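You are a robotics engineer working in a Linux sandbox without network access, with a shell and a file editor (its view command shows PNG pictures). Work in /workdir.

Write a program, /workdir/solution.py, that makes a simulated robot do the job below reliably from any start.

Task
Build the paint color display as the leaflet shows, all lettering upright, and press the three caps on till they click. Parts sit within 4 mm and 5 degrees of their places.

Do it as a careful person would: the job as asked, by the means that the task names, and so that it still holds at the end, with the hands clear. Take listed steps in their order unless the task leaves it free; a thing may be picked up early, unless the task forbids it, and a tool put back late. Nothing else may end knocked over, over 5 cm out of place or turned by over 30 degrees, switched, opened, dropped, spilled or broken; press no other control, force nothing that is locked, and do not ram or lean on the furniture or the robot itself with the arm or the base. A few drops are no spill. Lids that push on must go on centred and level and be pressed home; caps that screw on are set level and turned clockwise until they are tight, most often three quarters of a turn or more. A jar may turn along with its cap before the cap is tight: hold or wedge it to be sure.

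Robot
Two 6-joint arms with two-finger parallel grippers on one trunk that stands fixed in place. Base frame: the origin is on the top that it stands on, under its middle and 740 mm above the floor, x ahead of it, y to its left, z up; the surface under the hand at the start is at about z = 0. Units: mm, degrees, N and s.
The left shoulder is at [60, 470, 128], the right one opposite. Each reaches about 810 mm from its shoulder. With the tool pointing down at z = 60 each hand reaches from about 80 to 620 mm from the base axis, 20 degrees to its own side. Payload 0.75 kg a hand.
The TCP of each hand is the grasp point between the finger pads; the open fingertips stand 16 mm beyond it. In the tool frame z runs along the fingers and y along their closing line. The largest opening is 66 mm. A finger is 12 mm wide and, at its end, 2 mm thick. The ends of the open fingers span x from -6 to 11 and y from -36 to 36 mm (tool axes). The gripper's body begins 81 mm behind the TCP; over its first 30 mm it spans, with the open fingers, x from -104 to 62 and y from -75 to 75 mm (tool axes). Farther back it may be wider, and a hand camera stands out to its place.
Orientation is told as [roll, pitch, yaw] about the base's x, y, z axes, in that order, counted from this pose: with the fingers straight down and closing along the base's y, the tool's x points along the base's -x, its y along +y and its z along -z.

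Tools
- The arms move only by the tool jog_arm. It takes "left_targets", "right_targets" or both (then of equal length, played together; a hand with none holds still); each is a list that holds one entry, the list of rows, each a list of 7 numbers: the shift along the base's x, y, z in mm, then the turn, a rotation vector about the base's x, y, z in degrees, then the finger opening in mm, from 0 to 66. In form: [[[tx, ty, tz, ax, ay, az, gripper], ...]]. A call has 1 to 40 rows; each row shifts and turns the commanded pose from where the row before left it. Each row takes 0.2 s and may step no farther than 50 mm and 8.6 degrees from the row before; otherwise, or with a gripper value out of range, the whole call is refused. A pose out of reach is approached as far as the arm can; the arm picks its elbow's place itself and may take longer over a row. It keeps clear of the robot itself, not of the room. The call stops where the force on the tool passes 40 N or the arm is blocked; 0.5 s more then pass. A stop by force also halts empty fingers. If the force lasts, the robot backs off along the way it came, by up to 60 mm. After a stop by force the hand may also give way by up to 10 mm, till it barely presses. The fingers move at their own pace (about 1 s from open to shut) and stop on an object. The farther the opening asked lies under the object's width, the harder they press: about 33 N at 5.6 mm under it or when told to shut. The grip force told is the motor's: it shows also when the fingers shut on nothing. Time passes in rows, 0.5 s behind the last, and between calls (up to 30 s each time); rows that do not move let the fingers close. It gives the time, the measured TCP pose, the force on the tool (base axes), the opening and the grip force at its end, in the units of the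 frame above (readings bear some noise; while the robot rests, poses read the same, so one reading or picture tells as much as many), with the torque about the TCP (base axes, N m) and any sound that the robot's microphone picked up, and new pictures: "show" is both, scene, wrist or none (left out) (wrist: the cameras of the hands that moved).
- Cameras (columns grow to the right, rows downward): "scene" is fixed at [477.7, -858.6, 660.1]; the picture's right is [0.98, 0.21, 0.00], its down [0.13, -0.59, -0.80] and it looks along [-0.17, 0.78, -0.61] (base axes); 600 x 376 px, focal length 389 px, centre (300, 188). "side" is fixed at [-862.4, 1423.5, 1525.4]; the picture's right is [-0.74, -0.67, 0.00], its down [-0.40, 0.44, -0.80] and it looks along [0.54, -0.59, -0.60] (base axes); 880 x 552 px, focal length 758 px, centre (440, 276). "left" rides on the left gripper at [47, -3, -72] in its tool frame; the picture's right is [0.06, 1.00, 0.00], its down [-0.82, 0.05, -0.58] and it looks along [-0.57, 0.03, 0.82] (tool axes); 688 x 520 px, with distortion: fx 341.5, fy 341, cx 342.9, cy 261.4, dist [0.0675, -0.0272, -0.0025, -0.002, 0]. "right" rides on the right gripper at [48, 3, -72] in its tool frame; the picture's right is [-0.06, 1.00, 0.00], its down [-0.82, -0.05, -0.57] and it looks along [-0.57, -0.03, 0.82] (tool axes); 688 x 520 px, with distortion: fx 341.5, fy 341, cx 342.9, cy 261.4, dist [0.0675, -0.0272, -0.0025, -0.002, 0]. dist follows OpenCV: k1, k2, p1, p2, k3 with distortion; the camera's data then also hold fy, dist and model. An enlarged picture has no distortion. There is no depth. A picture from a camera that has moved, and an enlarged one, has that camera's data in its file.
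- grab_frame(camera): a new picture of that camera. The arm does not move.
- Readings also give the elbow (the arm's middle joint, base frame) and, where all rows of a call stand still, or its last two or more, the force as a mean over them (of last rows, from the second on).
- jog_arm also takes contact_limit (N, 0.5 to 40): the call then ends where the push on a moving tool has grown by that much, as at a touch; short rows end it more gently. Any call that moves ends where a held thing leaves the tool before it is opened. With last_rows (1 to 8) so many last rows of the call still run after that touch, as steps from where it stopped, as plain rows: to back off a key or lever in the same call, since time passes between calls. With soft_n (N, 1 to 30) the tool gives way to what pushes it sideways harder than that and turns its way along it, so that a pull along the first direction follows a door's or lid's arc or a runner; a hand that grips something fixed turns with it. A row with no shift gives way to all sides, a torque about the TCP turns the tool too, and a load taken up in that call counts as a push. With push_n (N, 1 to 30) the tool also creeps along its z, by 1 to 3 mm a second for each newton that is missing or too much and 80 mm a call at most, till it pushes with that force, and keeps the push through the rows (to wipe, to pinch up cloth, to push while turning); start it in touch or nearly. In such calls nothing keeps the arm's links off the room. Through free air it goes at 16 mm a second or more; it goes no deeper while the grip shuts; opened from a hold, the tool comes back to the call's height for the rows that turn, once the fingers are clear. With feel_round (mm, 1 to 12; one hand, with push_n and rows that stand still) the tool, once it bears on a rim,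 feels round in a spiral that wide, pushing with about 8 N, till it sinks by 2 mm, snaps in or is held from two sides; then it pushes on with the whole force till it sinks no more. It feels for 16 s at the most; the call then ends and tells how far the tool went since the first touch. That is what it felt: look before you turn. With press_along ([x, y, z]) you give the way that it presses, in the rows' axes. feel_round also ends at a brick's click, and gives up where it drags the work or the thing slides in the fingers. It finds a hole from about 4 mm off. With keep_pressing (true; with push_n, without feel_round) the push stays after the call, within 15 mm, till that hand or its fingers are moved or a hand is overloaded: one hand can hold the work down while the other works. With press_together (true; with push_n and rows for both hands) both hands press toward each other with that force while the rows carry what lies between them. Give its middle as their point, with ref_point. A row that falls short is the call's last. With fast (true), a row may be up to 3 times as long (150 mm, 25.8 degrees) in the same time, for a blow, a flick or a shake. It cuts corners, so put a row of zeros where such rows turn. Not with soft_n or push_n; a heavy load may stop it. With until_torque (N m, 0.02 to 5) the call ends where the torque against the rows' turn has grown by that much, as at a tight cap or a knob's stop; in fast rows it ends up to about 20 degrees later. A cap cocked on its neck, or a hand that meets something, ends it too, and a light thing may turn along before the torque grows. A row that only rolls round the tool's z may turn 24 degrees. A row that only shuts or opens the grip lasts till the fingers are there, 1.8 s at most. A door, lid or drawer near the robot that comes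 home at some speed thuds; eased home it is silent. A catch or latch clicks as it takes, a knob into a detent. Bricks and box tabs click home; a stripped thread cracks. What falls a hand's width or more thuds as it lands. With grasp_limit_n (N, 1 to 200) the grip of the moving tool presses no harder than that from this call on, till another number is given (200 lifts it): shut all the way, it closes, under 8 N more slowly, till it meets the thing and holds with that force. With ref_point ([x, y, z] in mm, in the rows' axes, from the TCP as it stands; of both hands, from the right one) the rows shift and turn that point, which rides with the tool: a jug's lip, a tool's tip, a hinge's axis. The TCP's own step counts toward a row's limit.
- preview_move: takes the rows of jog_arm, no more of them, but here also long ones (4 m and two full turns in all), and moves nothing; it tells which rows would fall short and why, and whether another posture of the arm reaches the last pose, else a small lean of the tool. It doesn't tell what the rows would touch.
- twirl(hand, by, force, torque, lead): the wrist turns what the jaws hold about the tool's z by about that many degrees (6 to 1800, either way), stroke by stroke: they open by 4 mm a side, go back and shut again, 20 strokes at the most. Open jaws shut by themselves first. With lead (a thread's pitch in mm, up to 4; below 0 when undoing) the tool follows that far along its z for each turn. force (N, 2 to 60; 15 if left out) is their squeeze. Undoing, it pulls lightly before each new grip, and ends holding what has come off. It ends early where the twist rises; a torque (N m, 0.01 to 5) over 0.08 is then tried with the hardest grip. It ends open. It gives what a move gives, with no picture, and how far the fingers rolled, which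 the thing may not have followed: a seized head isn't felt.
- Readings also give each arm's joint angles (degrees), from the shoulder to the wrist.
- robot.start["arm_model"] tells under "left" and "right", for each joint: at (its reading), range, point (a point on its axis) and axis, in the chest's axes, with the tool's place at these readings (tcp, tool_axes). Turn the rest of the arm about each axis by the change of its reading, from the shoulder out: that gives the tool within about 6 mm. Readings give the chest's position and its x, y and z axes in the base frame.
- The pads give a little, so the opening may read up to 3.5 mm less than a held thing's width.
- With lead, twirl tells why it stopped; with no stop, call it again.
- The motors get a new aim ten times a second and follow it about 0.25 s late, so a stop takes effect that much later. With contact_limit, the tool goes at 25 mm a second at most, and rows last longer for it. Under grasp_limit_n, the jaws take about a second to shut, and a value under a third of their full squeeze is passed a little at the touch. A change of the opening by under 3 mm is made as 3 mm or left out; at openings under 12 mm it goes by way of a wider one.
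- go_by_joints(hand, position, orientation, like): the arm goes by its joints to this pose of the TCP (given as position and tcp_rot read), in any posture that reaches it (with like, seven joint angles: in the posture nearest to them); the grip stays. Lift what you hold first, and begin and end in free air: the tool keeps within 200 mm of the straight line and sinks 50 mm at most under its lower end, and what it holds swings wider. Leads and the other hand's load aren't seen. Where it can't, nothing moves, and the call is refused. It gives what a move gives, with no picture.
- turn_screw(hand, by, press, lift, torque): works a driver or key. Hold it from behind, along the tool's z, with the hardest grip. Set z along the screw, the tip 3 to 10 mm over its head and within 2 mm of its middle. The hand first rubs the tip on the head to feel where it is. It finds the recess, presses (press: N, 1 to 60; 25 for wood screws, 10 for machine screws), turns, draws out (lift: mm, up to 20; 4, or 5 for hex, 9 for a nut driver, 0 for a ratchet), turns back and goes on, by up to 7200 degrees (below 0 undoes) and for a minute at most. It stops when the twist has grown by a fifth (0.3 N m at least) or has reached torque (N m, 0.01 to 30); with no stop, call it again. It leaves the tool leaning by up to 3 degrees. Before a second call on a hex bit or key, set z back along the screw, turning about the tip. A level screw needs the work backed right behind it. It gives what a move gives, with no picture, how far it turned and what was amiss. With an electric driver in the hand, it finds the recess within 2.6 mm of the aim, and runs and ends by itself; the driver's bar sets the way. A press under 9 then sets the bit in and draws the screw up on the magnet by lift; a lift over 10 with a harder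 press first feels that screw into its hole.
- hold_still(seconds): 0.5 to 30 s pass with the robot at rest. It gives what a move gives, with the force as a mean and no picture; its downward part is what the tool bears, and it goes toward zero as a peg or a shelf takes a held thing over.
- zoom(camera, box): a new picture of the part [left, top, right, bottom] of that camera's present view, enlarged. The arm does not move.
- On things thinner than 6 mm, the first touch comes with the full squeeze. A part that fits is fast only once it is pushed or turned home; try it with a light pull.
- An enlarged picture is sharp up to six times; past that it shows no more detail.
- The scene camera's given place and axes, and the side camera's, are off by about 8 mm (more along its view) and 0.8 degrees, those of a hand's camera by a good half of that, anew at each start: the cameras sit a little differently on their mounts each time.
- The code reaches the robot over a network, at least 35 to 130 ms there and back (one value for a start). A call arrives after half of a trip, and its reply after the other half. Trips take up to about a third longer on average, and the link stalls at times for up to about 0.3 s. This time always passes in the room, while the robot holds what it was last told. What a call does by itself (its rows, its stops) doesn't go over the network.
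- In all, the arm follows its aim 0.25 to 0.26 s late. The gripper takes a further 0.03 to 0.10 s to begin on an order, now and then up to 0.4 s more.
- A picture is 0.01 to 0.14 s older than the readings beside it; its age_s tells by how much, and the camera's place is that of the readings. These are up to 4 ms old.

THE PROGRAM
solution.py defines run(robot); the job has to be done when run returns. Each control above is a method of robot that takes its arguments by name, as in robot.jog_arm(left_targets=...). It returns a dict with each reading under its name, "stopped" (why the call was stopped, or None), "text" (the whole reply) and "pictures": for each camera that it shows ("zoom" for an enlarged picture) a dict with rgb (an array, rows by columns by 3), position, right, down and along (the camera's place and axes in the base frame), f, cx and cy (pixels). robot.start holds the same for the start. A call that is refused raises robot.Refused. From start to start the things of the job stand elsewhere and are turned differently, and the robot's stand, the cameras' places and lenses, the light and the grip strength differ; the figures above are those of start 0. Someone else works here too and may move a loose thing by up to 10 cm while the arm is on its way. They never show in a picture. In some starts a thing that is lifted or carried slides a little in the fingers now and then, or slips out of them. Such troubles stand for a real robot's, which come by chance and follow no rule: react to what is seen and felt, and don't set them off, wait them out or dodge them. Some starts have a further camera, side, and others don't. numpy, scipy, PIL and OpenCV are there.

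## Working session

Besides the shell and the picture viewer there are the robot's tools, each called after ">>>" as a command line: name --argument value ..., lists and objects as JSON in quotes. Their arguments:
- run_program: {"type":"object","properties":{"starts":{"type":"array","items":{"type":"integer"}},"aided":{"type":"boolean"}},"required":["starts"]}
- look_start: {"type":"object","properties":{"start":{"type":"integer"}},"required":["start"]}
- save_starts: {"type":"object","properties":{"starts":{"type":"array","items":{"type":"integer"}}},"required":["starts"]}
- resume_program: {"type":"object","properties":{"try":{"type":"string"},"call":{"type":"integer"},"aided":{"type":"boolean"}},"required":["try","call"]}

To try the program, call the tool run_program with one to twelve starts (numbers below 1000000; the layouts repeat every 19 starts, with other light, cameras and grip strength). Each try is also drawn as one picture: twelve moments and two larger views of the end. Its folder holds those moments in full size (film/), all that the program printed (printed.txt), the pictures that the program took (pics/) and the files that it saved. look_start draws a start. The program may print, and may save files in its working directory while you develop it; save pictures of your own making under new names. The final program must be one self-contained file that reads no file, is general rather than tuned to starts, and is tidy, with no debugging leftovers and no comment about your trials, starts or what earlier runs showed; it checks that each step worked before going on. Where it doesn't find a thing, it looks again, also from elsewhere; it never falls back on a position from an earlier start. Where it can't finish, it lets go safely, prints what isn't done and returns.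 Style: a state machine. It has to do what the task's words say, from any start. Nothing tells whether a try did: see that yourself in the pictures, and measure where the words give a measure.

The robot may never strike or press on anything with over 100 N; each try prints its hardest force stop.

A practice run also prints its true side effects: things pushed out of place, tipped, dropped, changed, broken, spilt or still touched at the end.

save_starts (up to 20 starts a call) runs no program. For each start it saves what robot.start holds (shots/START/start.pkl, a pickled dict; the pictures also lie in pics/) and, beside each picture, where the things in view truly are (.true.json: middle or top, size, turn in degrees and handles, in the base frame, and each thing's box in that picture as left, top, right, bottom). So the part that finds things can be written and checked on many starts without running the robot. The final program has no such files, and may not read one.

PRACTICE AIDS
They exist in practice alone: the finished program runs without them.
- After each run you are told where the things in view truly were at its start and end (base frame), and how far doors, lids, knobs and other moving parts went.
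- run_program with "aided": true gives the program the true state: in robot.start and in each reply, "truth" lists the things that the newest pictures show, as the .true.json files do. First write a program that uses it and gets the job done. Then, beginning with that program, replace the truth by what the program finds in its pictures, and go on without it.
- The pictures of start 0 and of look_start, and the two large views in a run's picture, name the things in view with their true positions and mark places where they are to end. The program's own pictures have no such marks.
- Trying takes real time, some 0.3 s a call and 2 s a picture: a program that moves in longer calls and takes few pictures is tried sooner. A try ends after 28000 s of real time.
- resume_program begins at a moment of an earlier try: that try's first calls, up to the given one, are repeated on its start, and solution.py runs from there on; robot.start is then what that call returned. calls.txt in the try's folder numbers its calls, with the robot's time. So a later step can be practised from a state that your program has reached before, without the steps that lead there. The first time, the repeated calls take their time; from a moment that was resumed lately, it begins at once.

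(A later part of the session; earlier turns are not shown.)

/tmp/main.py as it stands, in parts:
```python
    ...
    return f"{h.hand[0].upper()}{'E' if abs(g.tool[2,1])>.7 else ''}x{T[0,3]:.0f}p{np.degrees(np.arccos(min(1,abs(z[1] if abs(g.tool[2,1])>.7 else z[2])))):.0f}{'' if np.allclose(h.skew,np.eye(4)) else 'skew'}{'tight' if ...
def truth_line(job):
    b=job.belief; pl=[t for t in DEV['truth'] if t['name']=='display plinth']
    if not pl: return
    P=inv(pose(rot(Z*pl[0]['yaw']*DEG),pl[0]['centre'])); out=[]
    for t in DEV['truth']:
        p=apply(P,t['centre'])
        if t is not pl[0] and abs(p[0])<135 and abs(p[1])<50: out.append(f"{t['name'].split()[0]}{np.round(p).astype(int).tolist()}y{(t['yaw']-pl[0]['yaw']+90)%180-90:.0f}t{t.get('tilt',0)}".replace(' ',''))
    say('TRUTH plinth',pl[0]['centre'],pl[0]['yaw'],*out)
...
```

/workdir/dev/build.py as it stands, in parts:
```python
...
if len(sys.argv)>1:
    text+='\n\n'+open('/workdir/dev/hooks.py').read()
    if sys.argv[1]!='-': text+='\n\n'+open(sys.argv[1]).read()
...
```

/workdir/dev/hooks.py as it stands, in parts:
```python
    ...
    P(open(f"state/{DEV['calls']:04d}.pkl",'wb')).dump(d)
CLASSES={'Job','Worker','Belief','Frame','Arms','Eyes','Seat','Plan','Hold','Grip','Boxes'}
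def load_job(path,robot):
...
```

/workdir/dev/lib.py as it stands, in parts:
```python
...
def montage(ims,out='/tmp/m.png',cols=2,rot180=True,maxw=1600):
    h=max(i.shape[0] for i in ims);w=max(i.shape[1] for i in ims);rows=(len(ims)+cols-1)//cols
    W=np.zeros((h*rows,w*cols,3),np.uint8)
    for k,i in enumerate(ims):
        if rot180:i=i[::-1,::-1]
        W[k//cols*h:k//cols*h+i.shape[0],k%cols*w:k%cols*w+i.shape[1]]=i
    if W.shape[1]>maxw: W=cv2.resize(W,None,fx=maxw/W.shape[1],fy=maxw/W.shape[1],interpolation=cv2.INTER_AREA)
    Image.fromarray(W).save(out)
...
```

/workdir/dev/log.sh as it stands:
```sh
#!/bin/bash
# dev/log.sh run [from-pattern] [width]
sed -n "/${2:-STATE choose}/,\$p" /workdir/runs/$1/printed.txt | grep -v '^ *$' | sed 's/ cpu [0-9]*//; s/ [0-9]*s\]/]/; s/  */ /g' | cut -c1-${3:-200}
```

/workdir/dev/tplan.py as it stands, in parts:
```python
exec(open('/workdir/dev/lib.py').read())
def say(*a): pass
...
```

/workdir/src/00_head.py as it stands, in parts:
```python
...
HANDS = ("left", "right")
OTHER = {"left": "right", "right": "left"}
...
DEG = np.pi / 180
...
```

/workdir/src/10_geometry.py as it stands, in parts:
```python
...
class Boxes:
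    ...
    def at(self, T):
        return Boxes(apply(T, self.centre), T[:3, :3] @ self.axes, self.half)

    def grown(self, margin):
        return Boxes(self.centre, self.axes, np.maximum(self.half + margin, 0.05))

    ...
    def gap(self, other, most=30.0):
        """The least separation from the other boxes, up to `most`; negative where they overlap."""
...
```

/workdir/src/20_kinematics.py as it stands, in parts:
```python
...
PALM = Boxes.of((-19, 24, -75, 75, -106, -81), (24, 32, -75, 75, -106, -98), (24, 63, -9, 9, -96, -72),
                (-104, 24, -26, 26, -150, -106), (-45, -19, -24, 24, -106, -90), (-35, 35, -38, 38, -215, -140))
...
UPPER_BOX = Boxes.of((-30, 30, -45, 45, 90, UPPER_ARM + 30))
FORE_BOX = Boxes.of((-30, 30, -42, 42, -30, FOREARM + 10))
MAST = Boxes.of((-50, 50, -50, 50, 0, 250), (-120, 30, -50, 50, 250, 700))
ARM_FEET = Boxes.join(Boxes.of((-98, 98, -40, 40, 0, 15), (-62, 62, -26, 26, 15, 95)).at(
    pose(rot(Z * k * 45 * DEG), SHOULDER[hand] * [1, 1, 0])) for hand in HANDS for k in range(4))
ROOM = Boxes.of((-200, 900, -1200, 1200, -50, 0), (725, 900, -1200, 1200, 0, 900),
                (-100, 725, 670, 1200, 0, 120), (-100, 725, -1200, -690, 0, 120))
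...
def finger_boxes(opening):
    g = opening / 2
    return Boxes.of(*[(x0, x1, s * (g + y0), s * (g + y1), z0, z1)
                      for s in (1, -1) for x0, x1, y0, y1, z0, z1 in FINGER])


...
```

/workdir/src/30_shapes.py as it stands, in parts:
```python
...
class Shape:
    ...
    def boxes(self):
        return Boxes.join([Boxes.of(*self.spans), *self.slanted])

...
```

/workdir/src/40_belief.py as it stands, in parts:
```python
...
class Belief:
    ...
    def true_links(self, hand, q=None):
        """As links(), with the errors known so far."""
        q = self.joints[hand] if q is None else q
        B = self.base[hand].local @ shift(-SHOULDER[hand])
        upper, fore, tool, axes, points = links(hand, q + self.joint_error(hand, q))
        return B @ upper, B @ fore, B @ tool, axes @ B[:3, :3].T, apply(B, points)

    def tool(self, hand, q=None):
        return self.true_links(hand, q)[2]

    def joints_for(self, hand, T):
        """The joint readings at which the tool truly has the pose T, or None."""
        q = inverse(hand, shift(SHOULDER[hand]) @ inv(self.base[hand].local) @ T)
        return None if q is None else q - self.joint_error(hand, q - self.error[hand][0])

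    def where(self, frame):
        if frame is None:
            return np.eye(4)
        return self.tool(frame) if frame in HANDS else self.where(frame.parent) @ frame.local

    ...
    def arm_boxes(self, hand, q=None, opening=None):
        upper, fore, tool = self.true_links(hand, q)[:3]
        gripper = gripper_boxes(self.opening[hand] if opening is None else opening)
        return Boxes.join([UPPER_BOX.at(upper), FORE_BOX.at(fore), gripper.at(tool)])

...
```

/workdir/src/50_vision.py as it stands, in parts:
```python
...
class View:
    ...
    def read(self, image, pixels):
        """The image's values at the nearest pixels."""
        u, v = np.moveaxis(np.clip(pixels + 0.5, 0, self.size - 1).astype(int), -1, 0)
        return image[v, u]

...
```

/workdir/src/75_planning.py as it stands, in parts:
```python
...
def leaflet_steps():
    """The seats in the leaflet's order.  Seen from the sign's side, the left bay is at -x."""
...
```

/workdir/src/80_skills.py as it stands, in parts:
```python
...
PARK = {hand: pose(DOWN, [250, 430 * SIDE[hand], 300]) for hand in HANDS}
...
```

>>> run_program --starts '[31,34,35,24]' --aided true

```text
start 31: the program ran to its end; ended at 285 s after 159 calls; force stops 0; side effects: none; picture: runs/025_start31/film.png
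truly, at the start (base frame, mm): display plinth middle [413.0, -84.0, 17.0], turned 88.0 degrees; title sign middle [277.0, -97.0, 28.0], turned 162.0 degrees; top rail middle [268.0, -132.0, 6.0], turned 90.0 degrees; grooved post middle [320.0, -309.0, 93.0], turned -90.0 degrees; grooved post middle [320.0, -375.0, 93.0], turned -90.0 degrees; grooved post middle [320.0, -441.0, 93.0], turned -90.0 degrees; red sample slat middle [240.0, 190.0, 16.0], turned 72.0 degrees; orange sample slat middle [135.0, 304.0, 16.0], turned 175.0 degrees; yellow sample slat middle [452.0, 91.0, 5.0], turned 13.0 degrees; white sample slat middle [292.0, 274.0, 22.0], turned -90.0 degrees; black sample slat middle [139.0, 159.0, 16.0], turned 96.0 degrees; blue sample slat middle [489.0, 363.0, 16.0], turned -30.0 degrees; green sample slat middle [253.0, 55.0, 16.0], turned 137.0 degrees; pink sample slat middle [552.0, 231.0, 16.0], turned 76.0 degrees; china post cap middle [129.0, -13.0, 12.0], turned -100.0 degrees; china post cap middle [518.0, -428.0, 12.0], turned -20.0 degrees
truly, at the end (base frame, mm): display plinth middle [413.0, -84.0, 17.0], turned 88.0 degrees; title sign middle [277.0, -97.0, 28.0], turned 162.0 degrees; top rail middle [268.0, -132.0, 6.0], turned 90.0 degrees; grooved post middle [395.0, -183.0, 99.0], turned 88.0 degrees; grooved post middle [398.0, -83.0, 99.0], turned 88.0 degrees; grooved post middle [320.0, -441.0, 93.0], turned -90.0 degrees; red sample slat middle [240.0, 190.0, 16.0], turned 72.0 degrees; orange sample slat middle [135.0, 304.0, 16.0], turned 175.0 degrees; yellow sample slat middle [452.0, 91.0, 5.0], turned 13.0 degrees; white sample slat middle [292.0, 274.0, 22.0], turned -90.0 degrees; black sample slat middle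 [139.0, 159.0, 16.0], turned 96.0 degrees; blue sample slat middle [489.0, 363.0, 16.0], turned -30.0 degrees; green sample slat middle [253.0, 55.0, 16.0], turned 137.0 degrees; pink sample slat middle [552.0, 231.0, 16.0], turned 76.0 degrees; china post cap middle [129.0, -13.0, 12.0], turned -100.0 degrees; china post cap middle [518.0, -428.0, 12.0], turned -20.0 degrees

start 34: the program ran to its end; ended at 1603 s after 826 calls; force stops 0; side effects: show sign is still touched; picture: runs/025_start34/film.png
truly, at the start (base frame, mm): display plinth middle [216.0, -173.0, 17.0], turned -66.0 degrees; title sign middle [476.0, -85.0, 16.0], turned 65.0 degrees; top rail middle [181.0, 108.0, 6.0], turned 84.0 degrees; grooved post middle [430.0, -225.0, 93.0], turned -94.0 degrees; grooved post middle [426.0, -291.0, 93.0], turned -94.0 degrees; grooved post middle [422.0, -357.0, 93.0], turned -94.0 degrees; red sample slat middle [376.0, 135.0, 5.0], turned 175.0 degrees; orange sample slat middle [179.0, 337.0, 16.0], turned -16.0 degrees; yellow sample slat middle [274.0, 144.0, 16.0], turned 129.0 degrees; white sample slat middle [374.0, 450.0, 16.0], turned -40.0 degrees; black sample slat middle [484.0, 191.0, 16.0], turned 179.0 degrees; blue sample slat middle [394.0, 68.0, 16.0], turned 106.0 degrees; green sample slat middle [473.0, 371.0, 16.0], turned -85.0 degrees; pink sample slat middle [269.0, 35.0, 16.0], turned -67.0 degrees; china post cap middle [286.0, -398.0, 12.0], turned 179.0 degrees; china post cap middle [185.0, -367.0, 12.0], turned -122.0 degrees
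truly, at the end (base frame, mm): display plinth middle [217.0, -173.0, 17.0], turned -66.0 degrees; title sign middle [270.0, -433.0, 238.0], turned -2.0 degrees; top rail middle [229.0, -167.0, 170.0], turned -66.0 degrees; grooved post middle [188.0, -76.0, 99.0], turned -66.0 degrees; grooved post middle [229.0, -167.0, 99.0], turned -66.0 degrees; grooved post middle [270.0, -258.0, 99.0], turned -66.0 degrees; red sample slat middle [208.0, -121.0, 50.0], turned 114.0 degrees; orange sample slat middle [209.0, -122.0, 82.0], turned 114.0 degrees; yellow sample slat middle [209.0, -121.0, 114.0], turned -66.0 degrees; white sample slat middle [208.0, -121.0, 146.0], turned 114.0 degrees; black sample slat middle [250.0, -213.0, 50.0], turned -66.0 degrees; blue sample slat middle [250.0, -213.0, 82.0], turned 114.0 degrees; green sample slat middle [250.0, -213.0, 114.0], turned -66.0 degrees; pink sample slat middle [250.0, -212.0, 146.0], turned 115.0 degrees; china post cap middle [229.0, -167.0, 188.0], turned -102.0 degrees; china post cap middle [270.0, -258.0, 188.0], turned -40.0 degrees

start 35: the program ran to its end; ended at 357 s after 207 calls; force stops 0; side effects: none; picture: runs/025_start35/film.png
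truly, at the start (base frame, mm): display plinth middle [349.0, -6.0, 17.0], turned -76.0 degrees; title sign middle [189.0, -26.0, 4.0], turned -102.0 degrees; top rail middle [177.0, 71.0, 6.0], turned -122.0 degrees; grooved post middle [327.0, -207.0, 93.0], turned -84.0 degrees; grooved post middle [334.0, -273.0, 93.0], turned -84.0 degrees; grooved post middle [340.0, -339.0, 93.0], turned -84.0 degrees; red sample slat middle [284.0, 266.0, 22.0], turned -90.0 degrees; orange sample slat middle [326.0, 374.0, 22.0], turned -90.0 degrees; yellow sample slat middle [471.0, 310.0, 16.0], turned 37.0 degrees; white sample slat middle [294.0, 493.0, 16.0], turned -42.0 degrees; black sample slat middle [505.0, 404.0, 16.0], turned 149.0 degrees; blue sample slat middle [467.0, 86.0, 16.0], turned -101.0 degrees; green sample slat middle [173.0, 341.0, 16.0], turned 51.0 degrees; pink sample slat middle [72.0, 217.0, 16.0], turned 159.0 degrees; china post cap middle [181.0, -236.0, 12.0], turned -26.0 degrees; china post cap middle [329.0, -466.0, 12.0], turned -47.0 degrees
truly, at the end (base frame, mm): display plinth middle [349.0, -6.0, 17.0], turned -76.0 degrees; title sign middle [189.0, -26.0, 4.0], turned -102.0 degrees; top rail middle [177.0, 71.0, 6.0], turned -122.0 degrees; grooved post middle [363.0, -2.0, 99.0], turned -76.0 degrees; grooved post middle [386.0, -100.0, 99.0], turned -76.0 degrees; grooved post middle [339.0, 95.0, 99.0], turned -77.0 degrees; red sample slat middle [96.0, 145.0, 16.0], turned -14.0 degrees; orange sample slat middle [327.0, 374.0, 22.0], turned -89.0 degrees; yellow sample slat middle [471.0, 310.0, 16.0], turned 37.0 degrees; white sample slat middle [294.0, 493.0, 16.0], turned -42.0 degrees; black sample slat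 middle [505.0, 404.0, 16.0], turned 149.0 degrees; blue sample slat middle [467.0, 86.0, 16.0], turned -101.0 degrees; green sample slat middle [173.0, 341.0, 16.0], turned 51.0 degrees; pink sample slat middle [72.0, 217.0, 16.0], turned 159.0 degrees; china post cap middle [181.0, -236.0, 12.0], turned -26.0 degrees; china post cap middle [329.0, -466.0, 12.0], turned -47.0 degrees

start 24: the program ran to its end; ended at 1265 s after 612 calls; force stops 0; side effects: none; picture: runs/025_start24/film.png
truly, at the start (base frame, mm): display plinth middle [398.0, -163.0, 17.0], turned -88.0 degrees; title sign middle [174.0, -246.0, 12.0], turned 102.0 degrees; top rail middle [175.0, -189.0, 6.0], turned 139.0 degrees; grooved post middle [485.0, -357.0, 93.0], turned -96.0 degrees; grooved post middle [478.0, -422.0, 93.0], turned -96.0 degrees; grooved post middle [471.0, -488.0, 93.0], turned -96.0 degrees; red sample slat middle [326.0, 337.0, 16.0], turned -106.0 degrees; orange sample slat middle [486.0, 145.0, 16.0], turned -131.0 degrees; yellow sample slat middle [205.0, -64.0, 16.0], turned -16.0 degrees; white sample slat middle [292.0, 224.0, 22.0], turned -90.0 degrees; black sample slat middle [456.0, 21.0, 16.0], turned 164.0 degrees; blue sample slat middle [141.0, 45.0, 16.0], turned 140.0 degrees; green sample slat middle [235.0, 52.0, 16.0], turned -103.0 degrees; pink sample slat middle [141.0, 130.0, 16.0], turned 134.0 degrees; china post cap middle [443.0, -564.0, 12.0], turned -169.0 degrees; china post cap middle [249.0, -325.0, 12.0], turned 94.0 degrees
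truly, at the end (base frame, mm): display plinth middle [398.0, -163.0, 17.0], turned -88.0 degrees; title sign middle [174.0, -246.0, 12.0], turned 102.0 degrees; top rail middle [175.0, -189.0, 6.0], turned 139.0 degrees; grooved post middle [410.0, -62.0, 99.0], turned -88.0 degrees; grooved post middle [412.0, -163.0, 99.0], turned -88.0 degrees; grooved post middle [415.0, -262.0, 99.0], turned -88.0 degrees; red sample slat middle [411.0, -111.0, 50.0], turned 92.0 degrees; orange sample slat middle [411.0, -111.0, 82.0], turned -88.0 degrees; yellow sample slat middle [411.0, -112.0, 114.0], turned -89.0 degrees; white sample slat middle [412.0, -112.0, 146.0], turned -88.0 degrees; black sample slat middle [413.0, -213.0, 50.0], turned 91.0 degrees; blue sample slat middle [414.0, -212.0, 82.0], turned 92.0 degrees; green sample slat middle [413.0, -213.0, 114.0], turned 91.0 degrees; pink sample slat middle [141.0, 130.0, 16.0], turned 134.0 degrees; china post cap middle [443.0, -564.0, 12.0], turned -169.0 degrees; china post cap middle [249.0, -325.0, 12.0], turned 94.0 degrees
```

```bash
cd /workdir; cat > dev/st.sh <<'E'
#!/bin/bash
# dev/st.sh run [tail]: the states, setbacks and checks only
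grep -v '^ *$' /workdir/runs/$1/printed.txt | grep -vE '\]   pic|TRUTH|among [0-9]|SOUND|down: ' | sed -E 's/ cpu [0-9]*//; s/ [0-9]*s\]/]/; s/  */ /g; s/STATE //; s/seen: depth/dep/; s/aligned/al/' | cut -c1-${3:-130} | tail -${2:-40}
E
chmod +x dev/st.sh; dev/st.sh 025_start31 22;echo; dev/st.sh 025_start35 16; echo; dev/st.sh 025_start24 14; echo; dev/st.sh 025_start34 22
```

```text
[159] recover 2 post
[159] pick 2 post post 1.3 Rx0p30 seat 
no clear way for the right arm
[159] recover 2 post
[159] pick 2 post post 1.3 Rx0p30 seat 
no clear way for the right arm
[159] recover 2 post
[159] pick 2 post post 1.3 Rx0p15 seat 
no clear way for the right arm
[159] recover 2 post
[159] pick 2 post post 1.3 Rx0p15 seat 
no clear way for the right arm
[159] recover 2 post
[159] pick 2 post post 1.8 Rx0p30 seat 
no clear way for the right arm
[159] recover 2 post
[159] let_go 2 post
[159] finish 2 post
no clear way for the right arm
[159] report 2 post
not done: post, red, black, orange, blue, yellow, green, white, pink, rail, cap, cap, cap, sign
[159] END 186s wall

[198] recover 3 red
[198] insert 3 red red 1.3 Lx-9p12 seat 
no clear way for the right arm
[198] recover 3 red
[198] insert 3 red red 1.3 Lx-9p12 seat 
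no clear way for the right arm
[198] recover 3 red
[198] insert 3 red red 1.3 Lx-9p12 seat 
no clear way for the right arm
[198] recover 3 red
[198] let_go 3 red
[205] finish 3 red
no clear way for the right arm
[207] report 3 red
not done: red, black, orange, blue, yellow, green, white, pink, rail, cap, cap, cap, sign
[207] END 238s wall

[608] recover 9 white
no way to move the white
[608] recover 9 white
no way to move the white
[608] recover 9 white
no way to move the white
[608] recover 9 white
no way to move the white
[608] recover 9 white
[608] let_go 9 white
[608] finish 9 white
[612] report 9 white
not done: white, pink, rail, cap, cap, cap, sign
[612] END 829s wall

[824] recover 15 sign
[824] set_down 15 sign sign 5.1 Rx-57p60 table Rx55p60
no clear way for the right arm
[824] recover 15 sign
[824] set_down 15 sign sign 5.1 Rx-57p60 table Rx55p60
no clear way for the right arm
[824] recover 15 sign
[824] set_down 15 sign sign 5.1 Rx-57p60 table Rx55p60
no clear way for the right arm
[824] recover 15 sign
[824] set_down 15 sign sign 5.1 Rx-57p60 table Rx55p60
no clear way for the right arm
[824] recover 15 sign
[824] set_down 15 sign sign 5.1 Rx-57p60 table Rx55p60
no clear way for the right arm
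[824] recover 15 sign
[824] let_go 15 sign
no clear way for the right arm
[824] finish 15 sign
[826] report 15 sign
not done: sign
[826] END 1133s wall
```

```bash
cd /workdir; cat > dev/off.py <<'E'
"""offline access to a saved job state: job=state('025_start31',159)"""
exec(open('/workdir/dev/lib.py').read())
import os
def say(*a): print(*a)
_h=open('/workdir/dev/hooks.py').read(); exec(_h[_h.index('CLASSES='):])
_m=open('/workdir/dev/main.py').read(); exec(_m[:_m.index('def truth_line')])
class Fake:
    start={}
    class Refused(Exception): pass
def state(run,n=None):
    fs=sorted(glob.glob(f'/workdir/runs/{run}/state/*.pkl')); fs=[f for f in fs if n is None or int(f[-8:-4])<=n]
    print('state',fs[-1][-8:]); job=load_job(fs[-1],Fake)
    for a,b in zip(job.seats,leaflet_steps()): a.__dict__.update({k:v for k,v in b.__dict__.items() if k not in('thing','posts')})
    return job
def nearest(b,hand,q=None,opening=None):
    q=b.joints[hand] if q is None else q; opening=b.opening[hand] if opening is None else opening
    up,fo,to=b.true_links(hand,q)[:3]; parts=dict(upper=UPPER_BOX.at(up),fore=FORE_BOX.at(fo),palm=PALM.at(to),fingers=finger_boxes(opening).at(to))
    for t in b.things:
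        if t.parent==hand: parts['load']=t.shape.boxes.at(to@t.local)
    obs={t.name+str(k):t.shape.boxes.at(b.where(t)) for k,t in enumerate(b.things) if t.known and t.parent!=hand}; obs.update(mast=MAST,feet=ARM_FEET,room=ROOM,other=b.arm_boxes(OTHER[hand]).grown(4))
    r=[(round(p.gap(o),1),pn,on) for pn,p in parts.items() for on,o in obs.items()]+[(round(p.gap(parts['upper']),1),pn,'upper') for pn,p in parts.items() if pn in('palm','fingers','load')]
    return [(float(a),x,y) for a,x,y in sorted(r)[:3]]
E
cat > /tmp/o.py <<'E'
exec(open('/workdir/dev/off.py').read())
for run,n in(('025_start31',159),('025_start35',198),('025_start34',824)):
    job=state(run,n); b=job.belief
    for h in HANDS: print(h,np.round(b.joints[h]/DEG),np.round(b.tool(h)[:3,3]),round(b.opening[h]),nearest(b,h))
    print('park',nearest(b,'right',b.joints_for('right',PARK['right'])))
E
python /tmp/o.py; dev/log.sh 025_start31 "STATE insert 1" 170 | head -24;
```

```text
state 0159.pkl
left [-13. -29. 104.   3. 105. -19.] [250. 430. 300.] 66 [(30.0, 'fingers', 'black10'), (30.0, 'fingers', 'blue12'), (30.0, 'fingers', 'cap17')]
right [ 46.  22.  66.   9.  77. -40.] [393. -82. 198.] 31 [(11.2, 'fingers', 'post6'), (30.0, 'fingers', 'black10'), (30.0, 'fingers', 'blue12')]
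park [(30.0, 'fingers', 'black10'), (30.0, 'fingers', 'blue12'), (30.0, 'fingers', 'cap17')]
state 0198.pkl
left [-48.   2. 120.   9.  67.  38.] [286. 271.  75.] 8 [(26.3, 'load', 'tray1'), (30.0, 'fingers', 'black10'), (30.0, 'fingers', 'blue12')]
right [ 49.  30.  53.   0. 100. 126.] [388. -96. 198.] 31 [(10.5, 'fingers', 'post6'), (30.0, 'fingers', 'black10'), (30.0, 'fingers', 'blue12')]
park [(30.0, 'fingers', 'black10'), (30.0, 'fingers', 'blue12'), (30.0, 'fingers', 'cap17')]
state 0824.pkl
left [-10. -29. 103.  -2. 107.  -8.] [250. 431. 299.] 66 [(30.0, 'fingers', 'black10'), (30.0, 'fingers', 'blue12'), (30.0, 'fingers', 'cap17')]
right [  17.    2.  145.   67.   69. -144.] [ 215. -244.   75.] 7 [(3.6, 'fingers', 'post7'), (6.8, 'palm', 'rail4'), (9.3, 'fingers', 'blue12')]
park [(30.0, 'fingers', 'black10'), (30.0, 'fingers', 'blue12'), (30.0, 'fingers', 'cap17')]
[127] STATE insert 1 post post 0.0 Rx-0p16 seat 
[136] pic133 scene f2398 plinth:0.57/1.8/0.3mm post:0.80/1.4/0.4mm post:0.69/1.5/1.6mm
[137] pic136 left f496 plinth:0.82/1.0/1.3mm post:0.72/1.0/0.3mm post:0.68/1.2/0.6mm
[141] pic137 left f1458 plinth:0.85/0.5/0.1mm post:0.55/0.5/0.1mm post:0.68/0.7/0.0mm
[142] pic141 left f425 plinth:0.72/1.4/1.7mm post:0.79/0.6/0.1mm post:0.54/2.3/0.5mm
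[146] pic142 left f1594 plinth:0.78/1.0/0.1mm post:0.58/0.9/0.1mm
[147] pic146 left f456 plinth:0.72/0.5/0.0mm post:0.78/0.6/0.1mm post:0.59/0.7/0.1mm
[147] aligned 0.13 h 6.4 sd [0.18 0.18 0.13]
[149] pic147 left f1552 plinth:0.79/0.2/0.0mm post:0.62/1.0/0.1mm
[150] pic149 left f497 plinth:0.73/0.8/0.1mm post:0.78/0.5/0.1mm post:0.61/0.5/0.4mm
[150] seen: depth 4.4 [ 0.65 -0.3 18.6 0.88 0.16 0.06]
[151] down: height 0.6 release 0.0
[154] pic150 left f1593 plinth:0.79/0.4/0.0mm post:0.49/1.0/0.1mm
[154] STATE check 1 post
[155] among 0 [0.97 0.93] [0.97 0.93]
[155] CHECK [-0.06 0.14 0.56 0.05 -0.18 -0.45]
[155] pic155 left f504 plinth:0.73/1.0/0.2mm post:0.79/0.5/0.1mm post:0.68/0.5/0.6mm
[155] TRUTH plinth [413.0, -84.0, 17.0] 88.0 grooved[-100,15,82]y0t0 grooved[0,15,82]y0t0
[155] STATE pick 2 post post 0.3 Rx0p30 seat 
no clear way for the right arm
[157] STATE recover 2 post
[157] STATE pick 2 post post 0.3 Rx0p30 seat 
no clear way for the right arm
[159] STATE recover 2 post
```

```bash
cd /workdir; dev/log.sh 025_start34 "STATE pick 15" 170 | grep -v TRUTH | head -26; echo; dev/log.sh 025_start24 "STATE check 9" 200 | head -14; echo;  dev/st.sh 025_start34 400 | head -130 | grep -vE '\] (al|dep|check) ' | tr '\n' ';' | sed 's/ seat//g' | cut -c1-3300
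```

```text
[770] STATE pick 15 sign sign 3.9 Rx0p15 table Rx55p60
[776] pic775 right f342 right:0.92/0.3 plinth:0.92/0.3/0.4mm holder:0.85/1.0/0.9mm leaflet:0.68/0.0/0.0mm sign:0.79/2.0/0.9mm sign:0.80/0.4/0.0mm
[782] pic776 right f553 sign:0.77/0.8/0.0mm
[782] STATE set_down 15 sign sign 3.9 Rx1p15 table Rx-55p60
[789] STATE pick 15 sign sign 2.7 Rx-55p60 seat 
[795] pic794 right f342 right:0.83/0.1 !tray:0.47/0.7/2.3mm holder:0.76/1.1/0.7mm leaflet:0.66/0.7/0.4mm !sign:0.87/1.3/1.6mm !tray:0.45/1.3/1.0mm !sign:0.87/1.3/1.6mm
[798] pic795 right f1062 !sign:0.64/1.9/3.1mm
[799] pic798 right f342 right:0.96/0.1 holder:0.90/0.6/0.7mm leaflet:0.71/0.4/0.2mm sign:0.63/2.4/1.1mm sign:0.79/1.2/7.8mm
[802] pic799 right f704 sign:0.56/1.6/0.7mm
[803] pic802 right f342 right:0.82/0.1 !tray:0.46/0.8/2.7mm holder:0.76/1.0/0.5mm leaflet:0.72/0.5/0.3mm sign:0.50/2.7/1.1mm !tray:0.45/1.1/0.7mm sign:0.64/0.9/0.1mm
[808] pic803 right f1057 sign:0.69/0.9/0.1mm
[808] STATE insert 15 sign sign 1.6 Rx-56p60 seat 
[815] pic812 scene f3099 !plinth:0.31/0.5/0.1mm !post:0.42/0.3/0.0mm post:0.66/0.1/0.0mm post:0.61/0.2/0.0mm rail:0.48/0.5/0.0mm sign:0.60/1.5/0.9mm
[818] pic815 left f897 plinth:0.68/0.9/1.4mm post:0.81/0.3/0.2mm post:0.56/0.9/0.1mm !post:0.25/0.4/0.1mm sign:0.69/1.7/2.2mm
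the sign cannot be seated as it is held
[818] pic818 left f1129 plinth:0.79/0.8/1.7mm post:0.50/0.2/0.0mm !rail:0.12/0.3/0.1mm sign:0.53/2.4/1.0mm
[818] STATE recover 15 sign
[818] STATE set_down 15 sign sign 5.1 Rx-57p60 table Rx55p60
no clear way for the right arm
[820] STATE recover 15 sign
[820] STATE set_down 15 sign sign 5.1 Rx-57p60 table Rx55p60
no clear way for the right arm
[822] STATE recover 15 sign
[822] STATE set_down 15 sign sign 5.1 Rx-57p60 table Rx55p60
no clear way for the right arm
[824] STATE recover 15 sign

[581] STATE check 9 white
[582] among 0 [0.35 0.6 ] [0.35 0.6 ]
[586] pic582 left f1151 post:0.66/1.4/0.3mm post:0.75/0.4/0.1mm post:0.67/2.5/0.2mm
[586] among 2 [0.88 0.89] [0.98 0.89]
[586] among: no 0.42190856441089025 109
[589] pic586 left f641 post:0.63/0.4/0.5mm post:0.66/0.9/0.4mm
[589] among 1 [0.91 0.86] [0.94 0.89]
[589] among: no 0.46933834685914494 111
[593] pic589 left f632 post:0.73/0.6/0.4mm post:0.67/0.6/0.1mm
[593] among 1 [0.92 0.89] [0.98 0.92]
[593] among: no 0.3891236140095648 123
the white is not in its place
[593] pic593 right f565 post:0.57/0.5/0.7mm post:0.67/0.3/0.1mm
[593] STATE recover 9 white

[0] survey 0 post;[73] FOUND [] {'plinth': 166, 'holder': 217} ['white', 'red'];[73] look_ahead 0 post;[73] pick 0 post post 0.0 Rx0p0 ;[82] insert 0 post post 0.0 Rx-1p0 ;[115] among: no 0.5765053631596448 102;[118] CHECK [ 0.03 -0.2 3.97 -0.14 -0.05 0.25];the post is not home yet;[118] pick 0 post post 0.0 Rx0p0 ;[131] insert 0 post post 0.0 Rx1p0 ;[156] CHECK [ 0.01 -0.05 0.43 0.24 0.37 0.1 ];[156] pick 1 post post 0.0 Rx0p0 ;[167] insert 1 post post 0.0 Rx-0p0 ;[192] CHECK [ 0.12 0.11 0.43 0.08 0.26 -0.1 ];[192] pick 2 post post 0.0 Rx0p0 ;[202] insert 2 post post 0.0 Rx-1p0 ;[226] CHECK [-0.17 -0.25 0.62 -0.05 -0.05 -0.01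];[226] pick 3 red red 6.2 LEx-30p15skew air REx0p15;[231] pick 3 red red 6.2 LEx30p15tight air REx0p15;[243] hand_over 3 red red 4.0 LEx30p15 air Rx-10p0;[259] insert 3 red red 1.4 Rx-10p0 ;[287] CHECK [-0.16 -0.3 -0.14 -1. 0.56 0.12];[287] pick 4 black black 2.8 Lx0p0 table Rx10p12;[297] set_down 4 black black 2.8 Lx-0p0 table Rx10p12;[306] pick 4 black black 1.3 Rx0p0 ;[319] insert 4 black black 1.4 Rx1p0 ;[347] CHECK [-0.18 -0.26 0.12 0.5 0.61 0.05];[347] pick 5 orange orange 2.3 Lx10p36 ;[358] insert 5 orange orange 1.4 Lx9p36 ;[393] CHECK [ 0.04 -0.14 0.27 0.07 0.03 0.22];[393] pick 6 blue blue 1.8 Rx-10p36 ;[405] insert 6 blue blue 1.4 Rx-10p37 ;[427] CHECK [ 0.17 -0.22 -0.24 1.2 -0.48 -0.3 ];[427] pick 7 yellow yellow 2.6 Lx0p36 ;[436] insert 7 yellow yellow 1.6 Lx-1p36 ;[463] CHECK [ 0.05 -0.31 -0.6 0.53 -0.52 -0.13];[463] pick 8 green green 2.9 Lx10p60 ;[474] insert 8 green green 1.9 Lx9p61 ;[515] CHECK [ 0.1 -0.39 0.29 -0.02 -0.6 0.35];[515] pick 9 white white 4.9 LEx30p30skew ;the white is not where it was;[528] recover 9 white;[528] search 9 white;[532] pick 9 white white 0.5 Lx10p36 ;[549] insert 9 white white 0.1 Lx10p36 ;[574] among: no 0.23705595530738363 121;[578] CHECK [ 0. 0.13 1.84 0.29 -0.04 0.01];[578] pick 10 pink pink 0.0 Rx0p12 ;[590] insert 10 pink pink 0.0 Rx-0p12 ;[622] among: no 0.7059663590732811 80;[625] CHECK [ 0. -0.02 0.67 0.76 0.03 -0.03];[625] pick 11 rail rail 0.5 Rx0p15 ;[638] insert 11 rail rail 0.0 Rx0p15 ;[664] CHECK [ 0.08 -0.51 -0.26 0.45 -0.23 -0.04];[664] pick 12 cap cap 0.4 Rx0p0 ;[677] insert 12 cap cap 0.0 Rx-0p1 ;[702] pick 13 cap cap 0.5 Rx0p15 ;[713] insert 13 cap cap 0.2 Rx0p16 ;[733] pick 14 cap cap 1.0 Rx0p15 ;[744] insert 14 cap cap 0.3 Rx-1p16 ;[770] pick 15 sign sign 3.9 Rx0p15 table Rx55p60;[782] set_down 15 sign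 sign 3.9 Rx1p15 table Rx-55p60;[789] pick 15 sign sign 2.7 Rx-55p60 ;[808] insert 15 sign sign 1.6 Rx-56p60 ;the sign cannot beed as it is held;[818] recover 15 sign;[818] set_down 15 sign sign 5.1 Rx-57p60 table Rx55p60;no clear way for the right arm;[820] recover 15 sign;[820] set_down 15 sign sign 5.1 Rx-57p60 table Rx55p60;no clear way for the right arm;[822] recover 15 sign;[822] set_down 15 sign sign 5.1 Rx-57p60 table Rx55p60;no clear way for the right arm;[824] recover 15 sign;[824] set_down 15 sign sign 5.1 Rx-57p60 table Rx55p60;no clear way for the right arm;[824] recover 15 sign;[824] set_down 15 sign sign 5.1 Rx-57p60 table Rx55p60;no clear way for the right arm;[824] recover 15 sign;[824] set_down 15 sign sign 5.1 Rx-57p60 table Rx55p60;
```

```bash
cd /workdir; dev/log.sh 025_start34 "STATE insert 0" 200 | sed -n '7,22p'; python - <<'E'
import sys; sys.argv=['x']
exec(open('/workdir/dev/lib.py').read())
ims=[np.array(Image.open(f'/workdir/runs/{r}/ov/{n:04d}.jpg')) for r,n in(('025_start24',586),('025_start24',589),('025_start34',115),('025_start34',118))]
montage(ims,cols=2,rot180=False)
E
```

```text
[98] pic97 left f348 plinth:0.65/0.8/0.2mm post:0.75/0.7/0.3mm
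[106] aligned 0.8 h 6.8 sd [0.55 0.59 0.4 ]
[108] pic98 left f1497 plinth:0.64/0.9/0.1mm post:0.59/1.2/0.1mm
[109] pic108 left f357 plinth:0.59/0.9/0.2mm post:0.73/1.8/0.7mm
[109] seen: depth 8.2 [-0.29 1.91 14.8 -1.55 -0.92 0.05]
[110] down: height 4.5 release 0.0
[114] pic109 left f1515 plinth:0.69/0.8/0.1mm !post:0.29/0.8/0.1mm
[114] STATE check 0 post
[115] among 4 [0.98 0.59] [1. 0.54]
[115] among: no 0.5765053631596448 102
[118] pic115 left f351 plinth:0.63/0.4/0.1mm
[118] among 2 [0.98 0.92] [0.99 0.91]
[118] CHECK [ 0.03 -0.2 3.97 -0.14 -0.05 0.25]
the post is not home yet
[118] pic118 left f465 plinth:0.69/0.8/1.0mm post:0.72/1.4/4.1mm
[118] STATE pick 0 post post 0.0 Rx0p0 seat 
```

View /tmp/m.png

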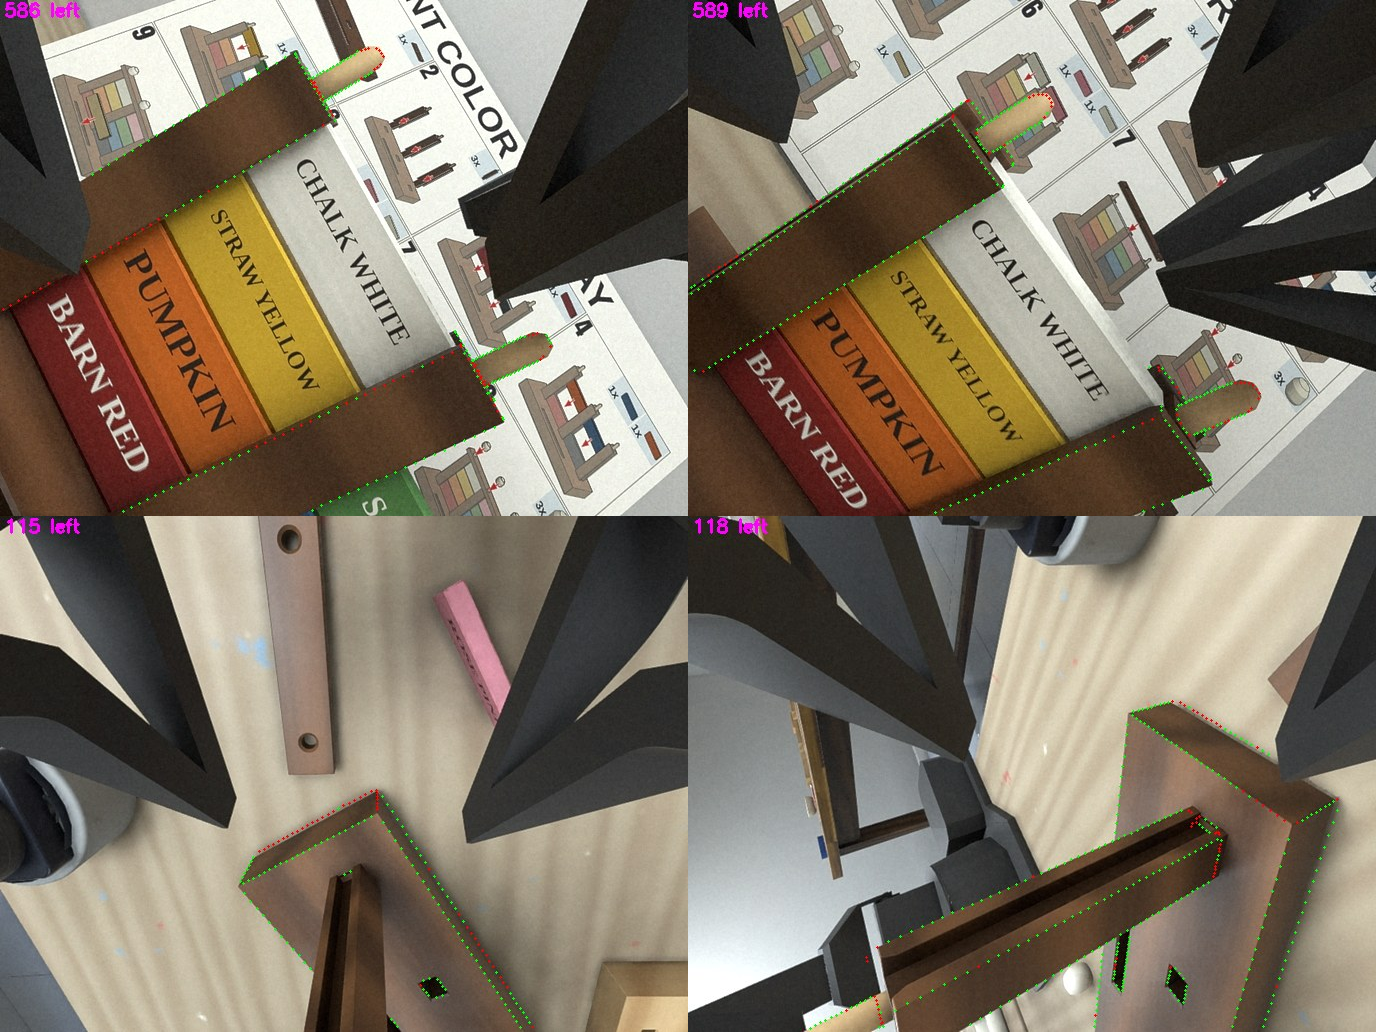

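```bash
cd /workdir; grep -n "white:" runs/025_start34/printed.txt | head -8 | sed -E 's/(plinth|tray|holder|leaflet|rail|post|sign|red|black|orange|blue|yellow|green|pink|cap):[^ ]* ?//g; s/!+ ?//g' | cut -c1-140; dev/log.sh 025_start24 "STATE search 9" 300 | head -8 | sed -E 's/!?(plinth|tray|holder|leaflet|rail|post|sign|red|black|orange|blue|yellow|green|pink|cap):[^ ]* ?//g'; cat > /tmp/o.py <<'E'
exec(open('/workdir/dev/off.py').read())
for run,n in(('025_start34',515),('025_start24',608)):
    job=state(run,n); b=job.belief; t=[t for t in b.things if t.name=='white'][0]; print(b.where(t)[:3])
E
python /tmp/o.py
```

```text
23:[53 76s]   pic50 left f1468 white:0.51/2.4/12.9mm
25:[57 82s]   pic56 left f342 left:0.90/0.3 white:0.13/0.7/0.3mm white:0.13/0.7/0.3mm
27:[63 91s]   pic60 left f342 left:0.97/0.2 white:0.33/1.2/7.2mm white:0.33/1.2/7.5mm
28:[66 96s]   pic63 left f342 left:0.96/0.2 white:0.23/1.3/8.1mm white:0.23/1.3/8.1mm
29:[69 100s]   pic66 left f342 left:0.91/0.1 white:0.39/4.6/21.6mm white:0.39/4.6/21.6mm
30:[72 105s]   pic69 left f342 left:0.98/0.1 white:0.42/1.2/6.0mm white:0.42/1.2/6.0mm
31:[73 105s]   pic72 scene f516 white:0.15/0.2/1.2mm white:0.15/0.2/1.2mm
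32:[73 105s]   pic73 side f758 white:0.57/2.1/10.7mm 
[593] STATE search 9 white
[600] pic597 right f342 right:0.86/0.2 
[604] pic600 left f342 
[607] pic604 right f342 right:0.89/0.2 
[608] pic607 left f342 
[608] pic608 left f745 white:0.48/0.6/17.7mm
no way to move the white
[608] STATE recover 9 white
state 0515.pkl
[[  0.75   0.05  -0.66 383.78]
 [ -0.66   0.11  -0.74 464.84]
 [  0.03   0.99   0.12   1.64]]
state 0608.pkl
[[   0.02   -1.     -0.01  541.81]
 [   1.      0.02    0.   -171.12]
 [  -0.     -0.01    1.     20.39]]
```

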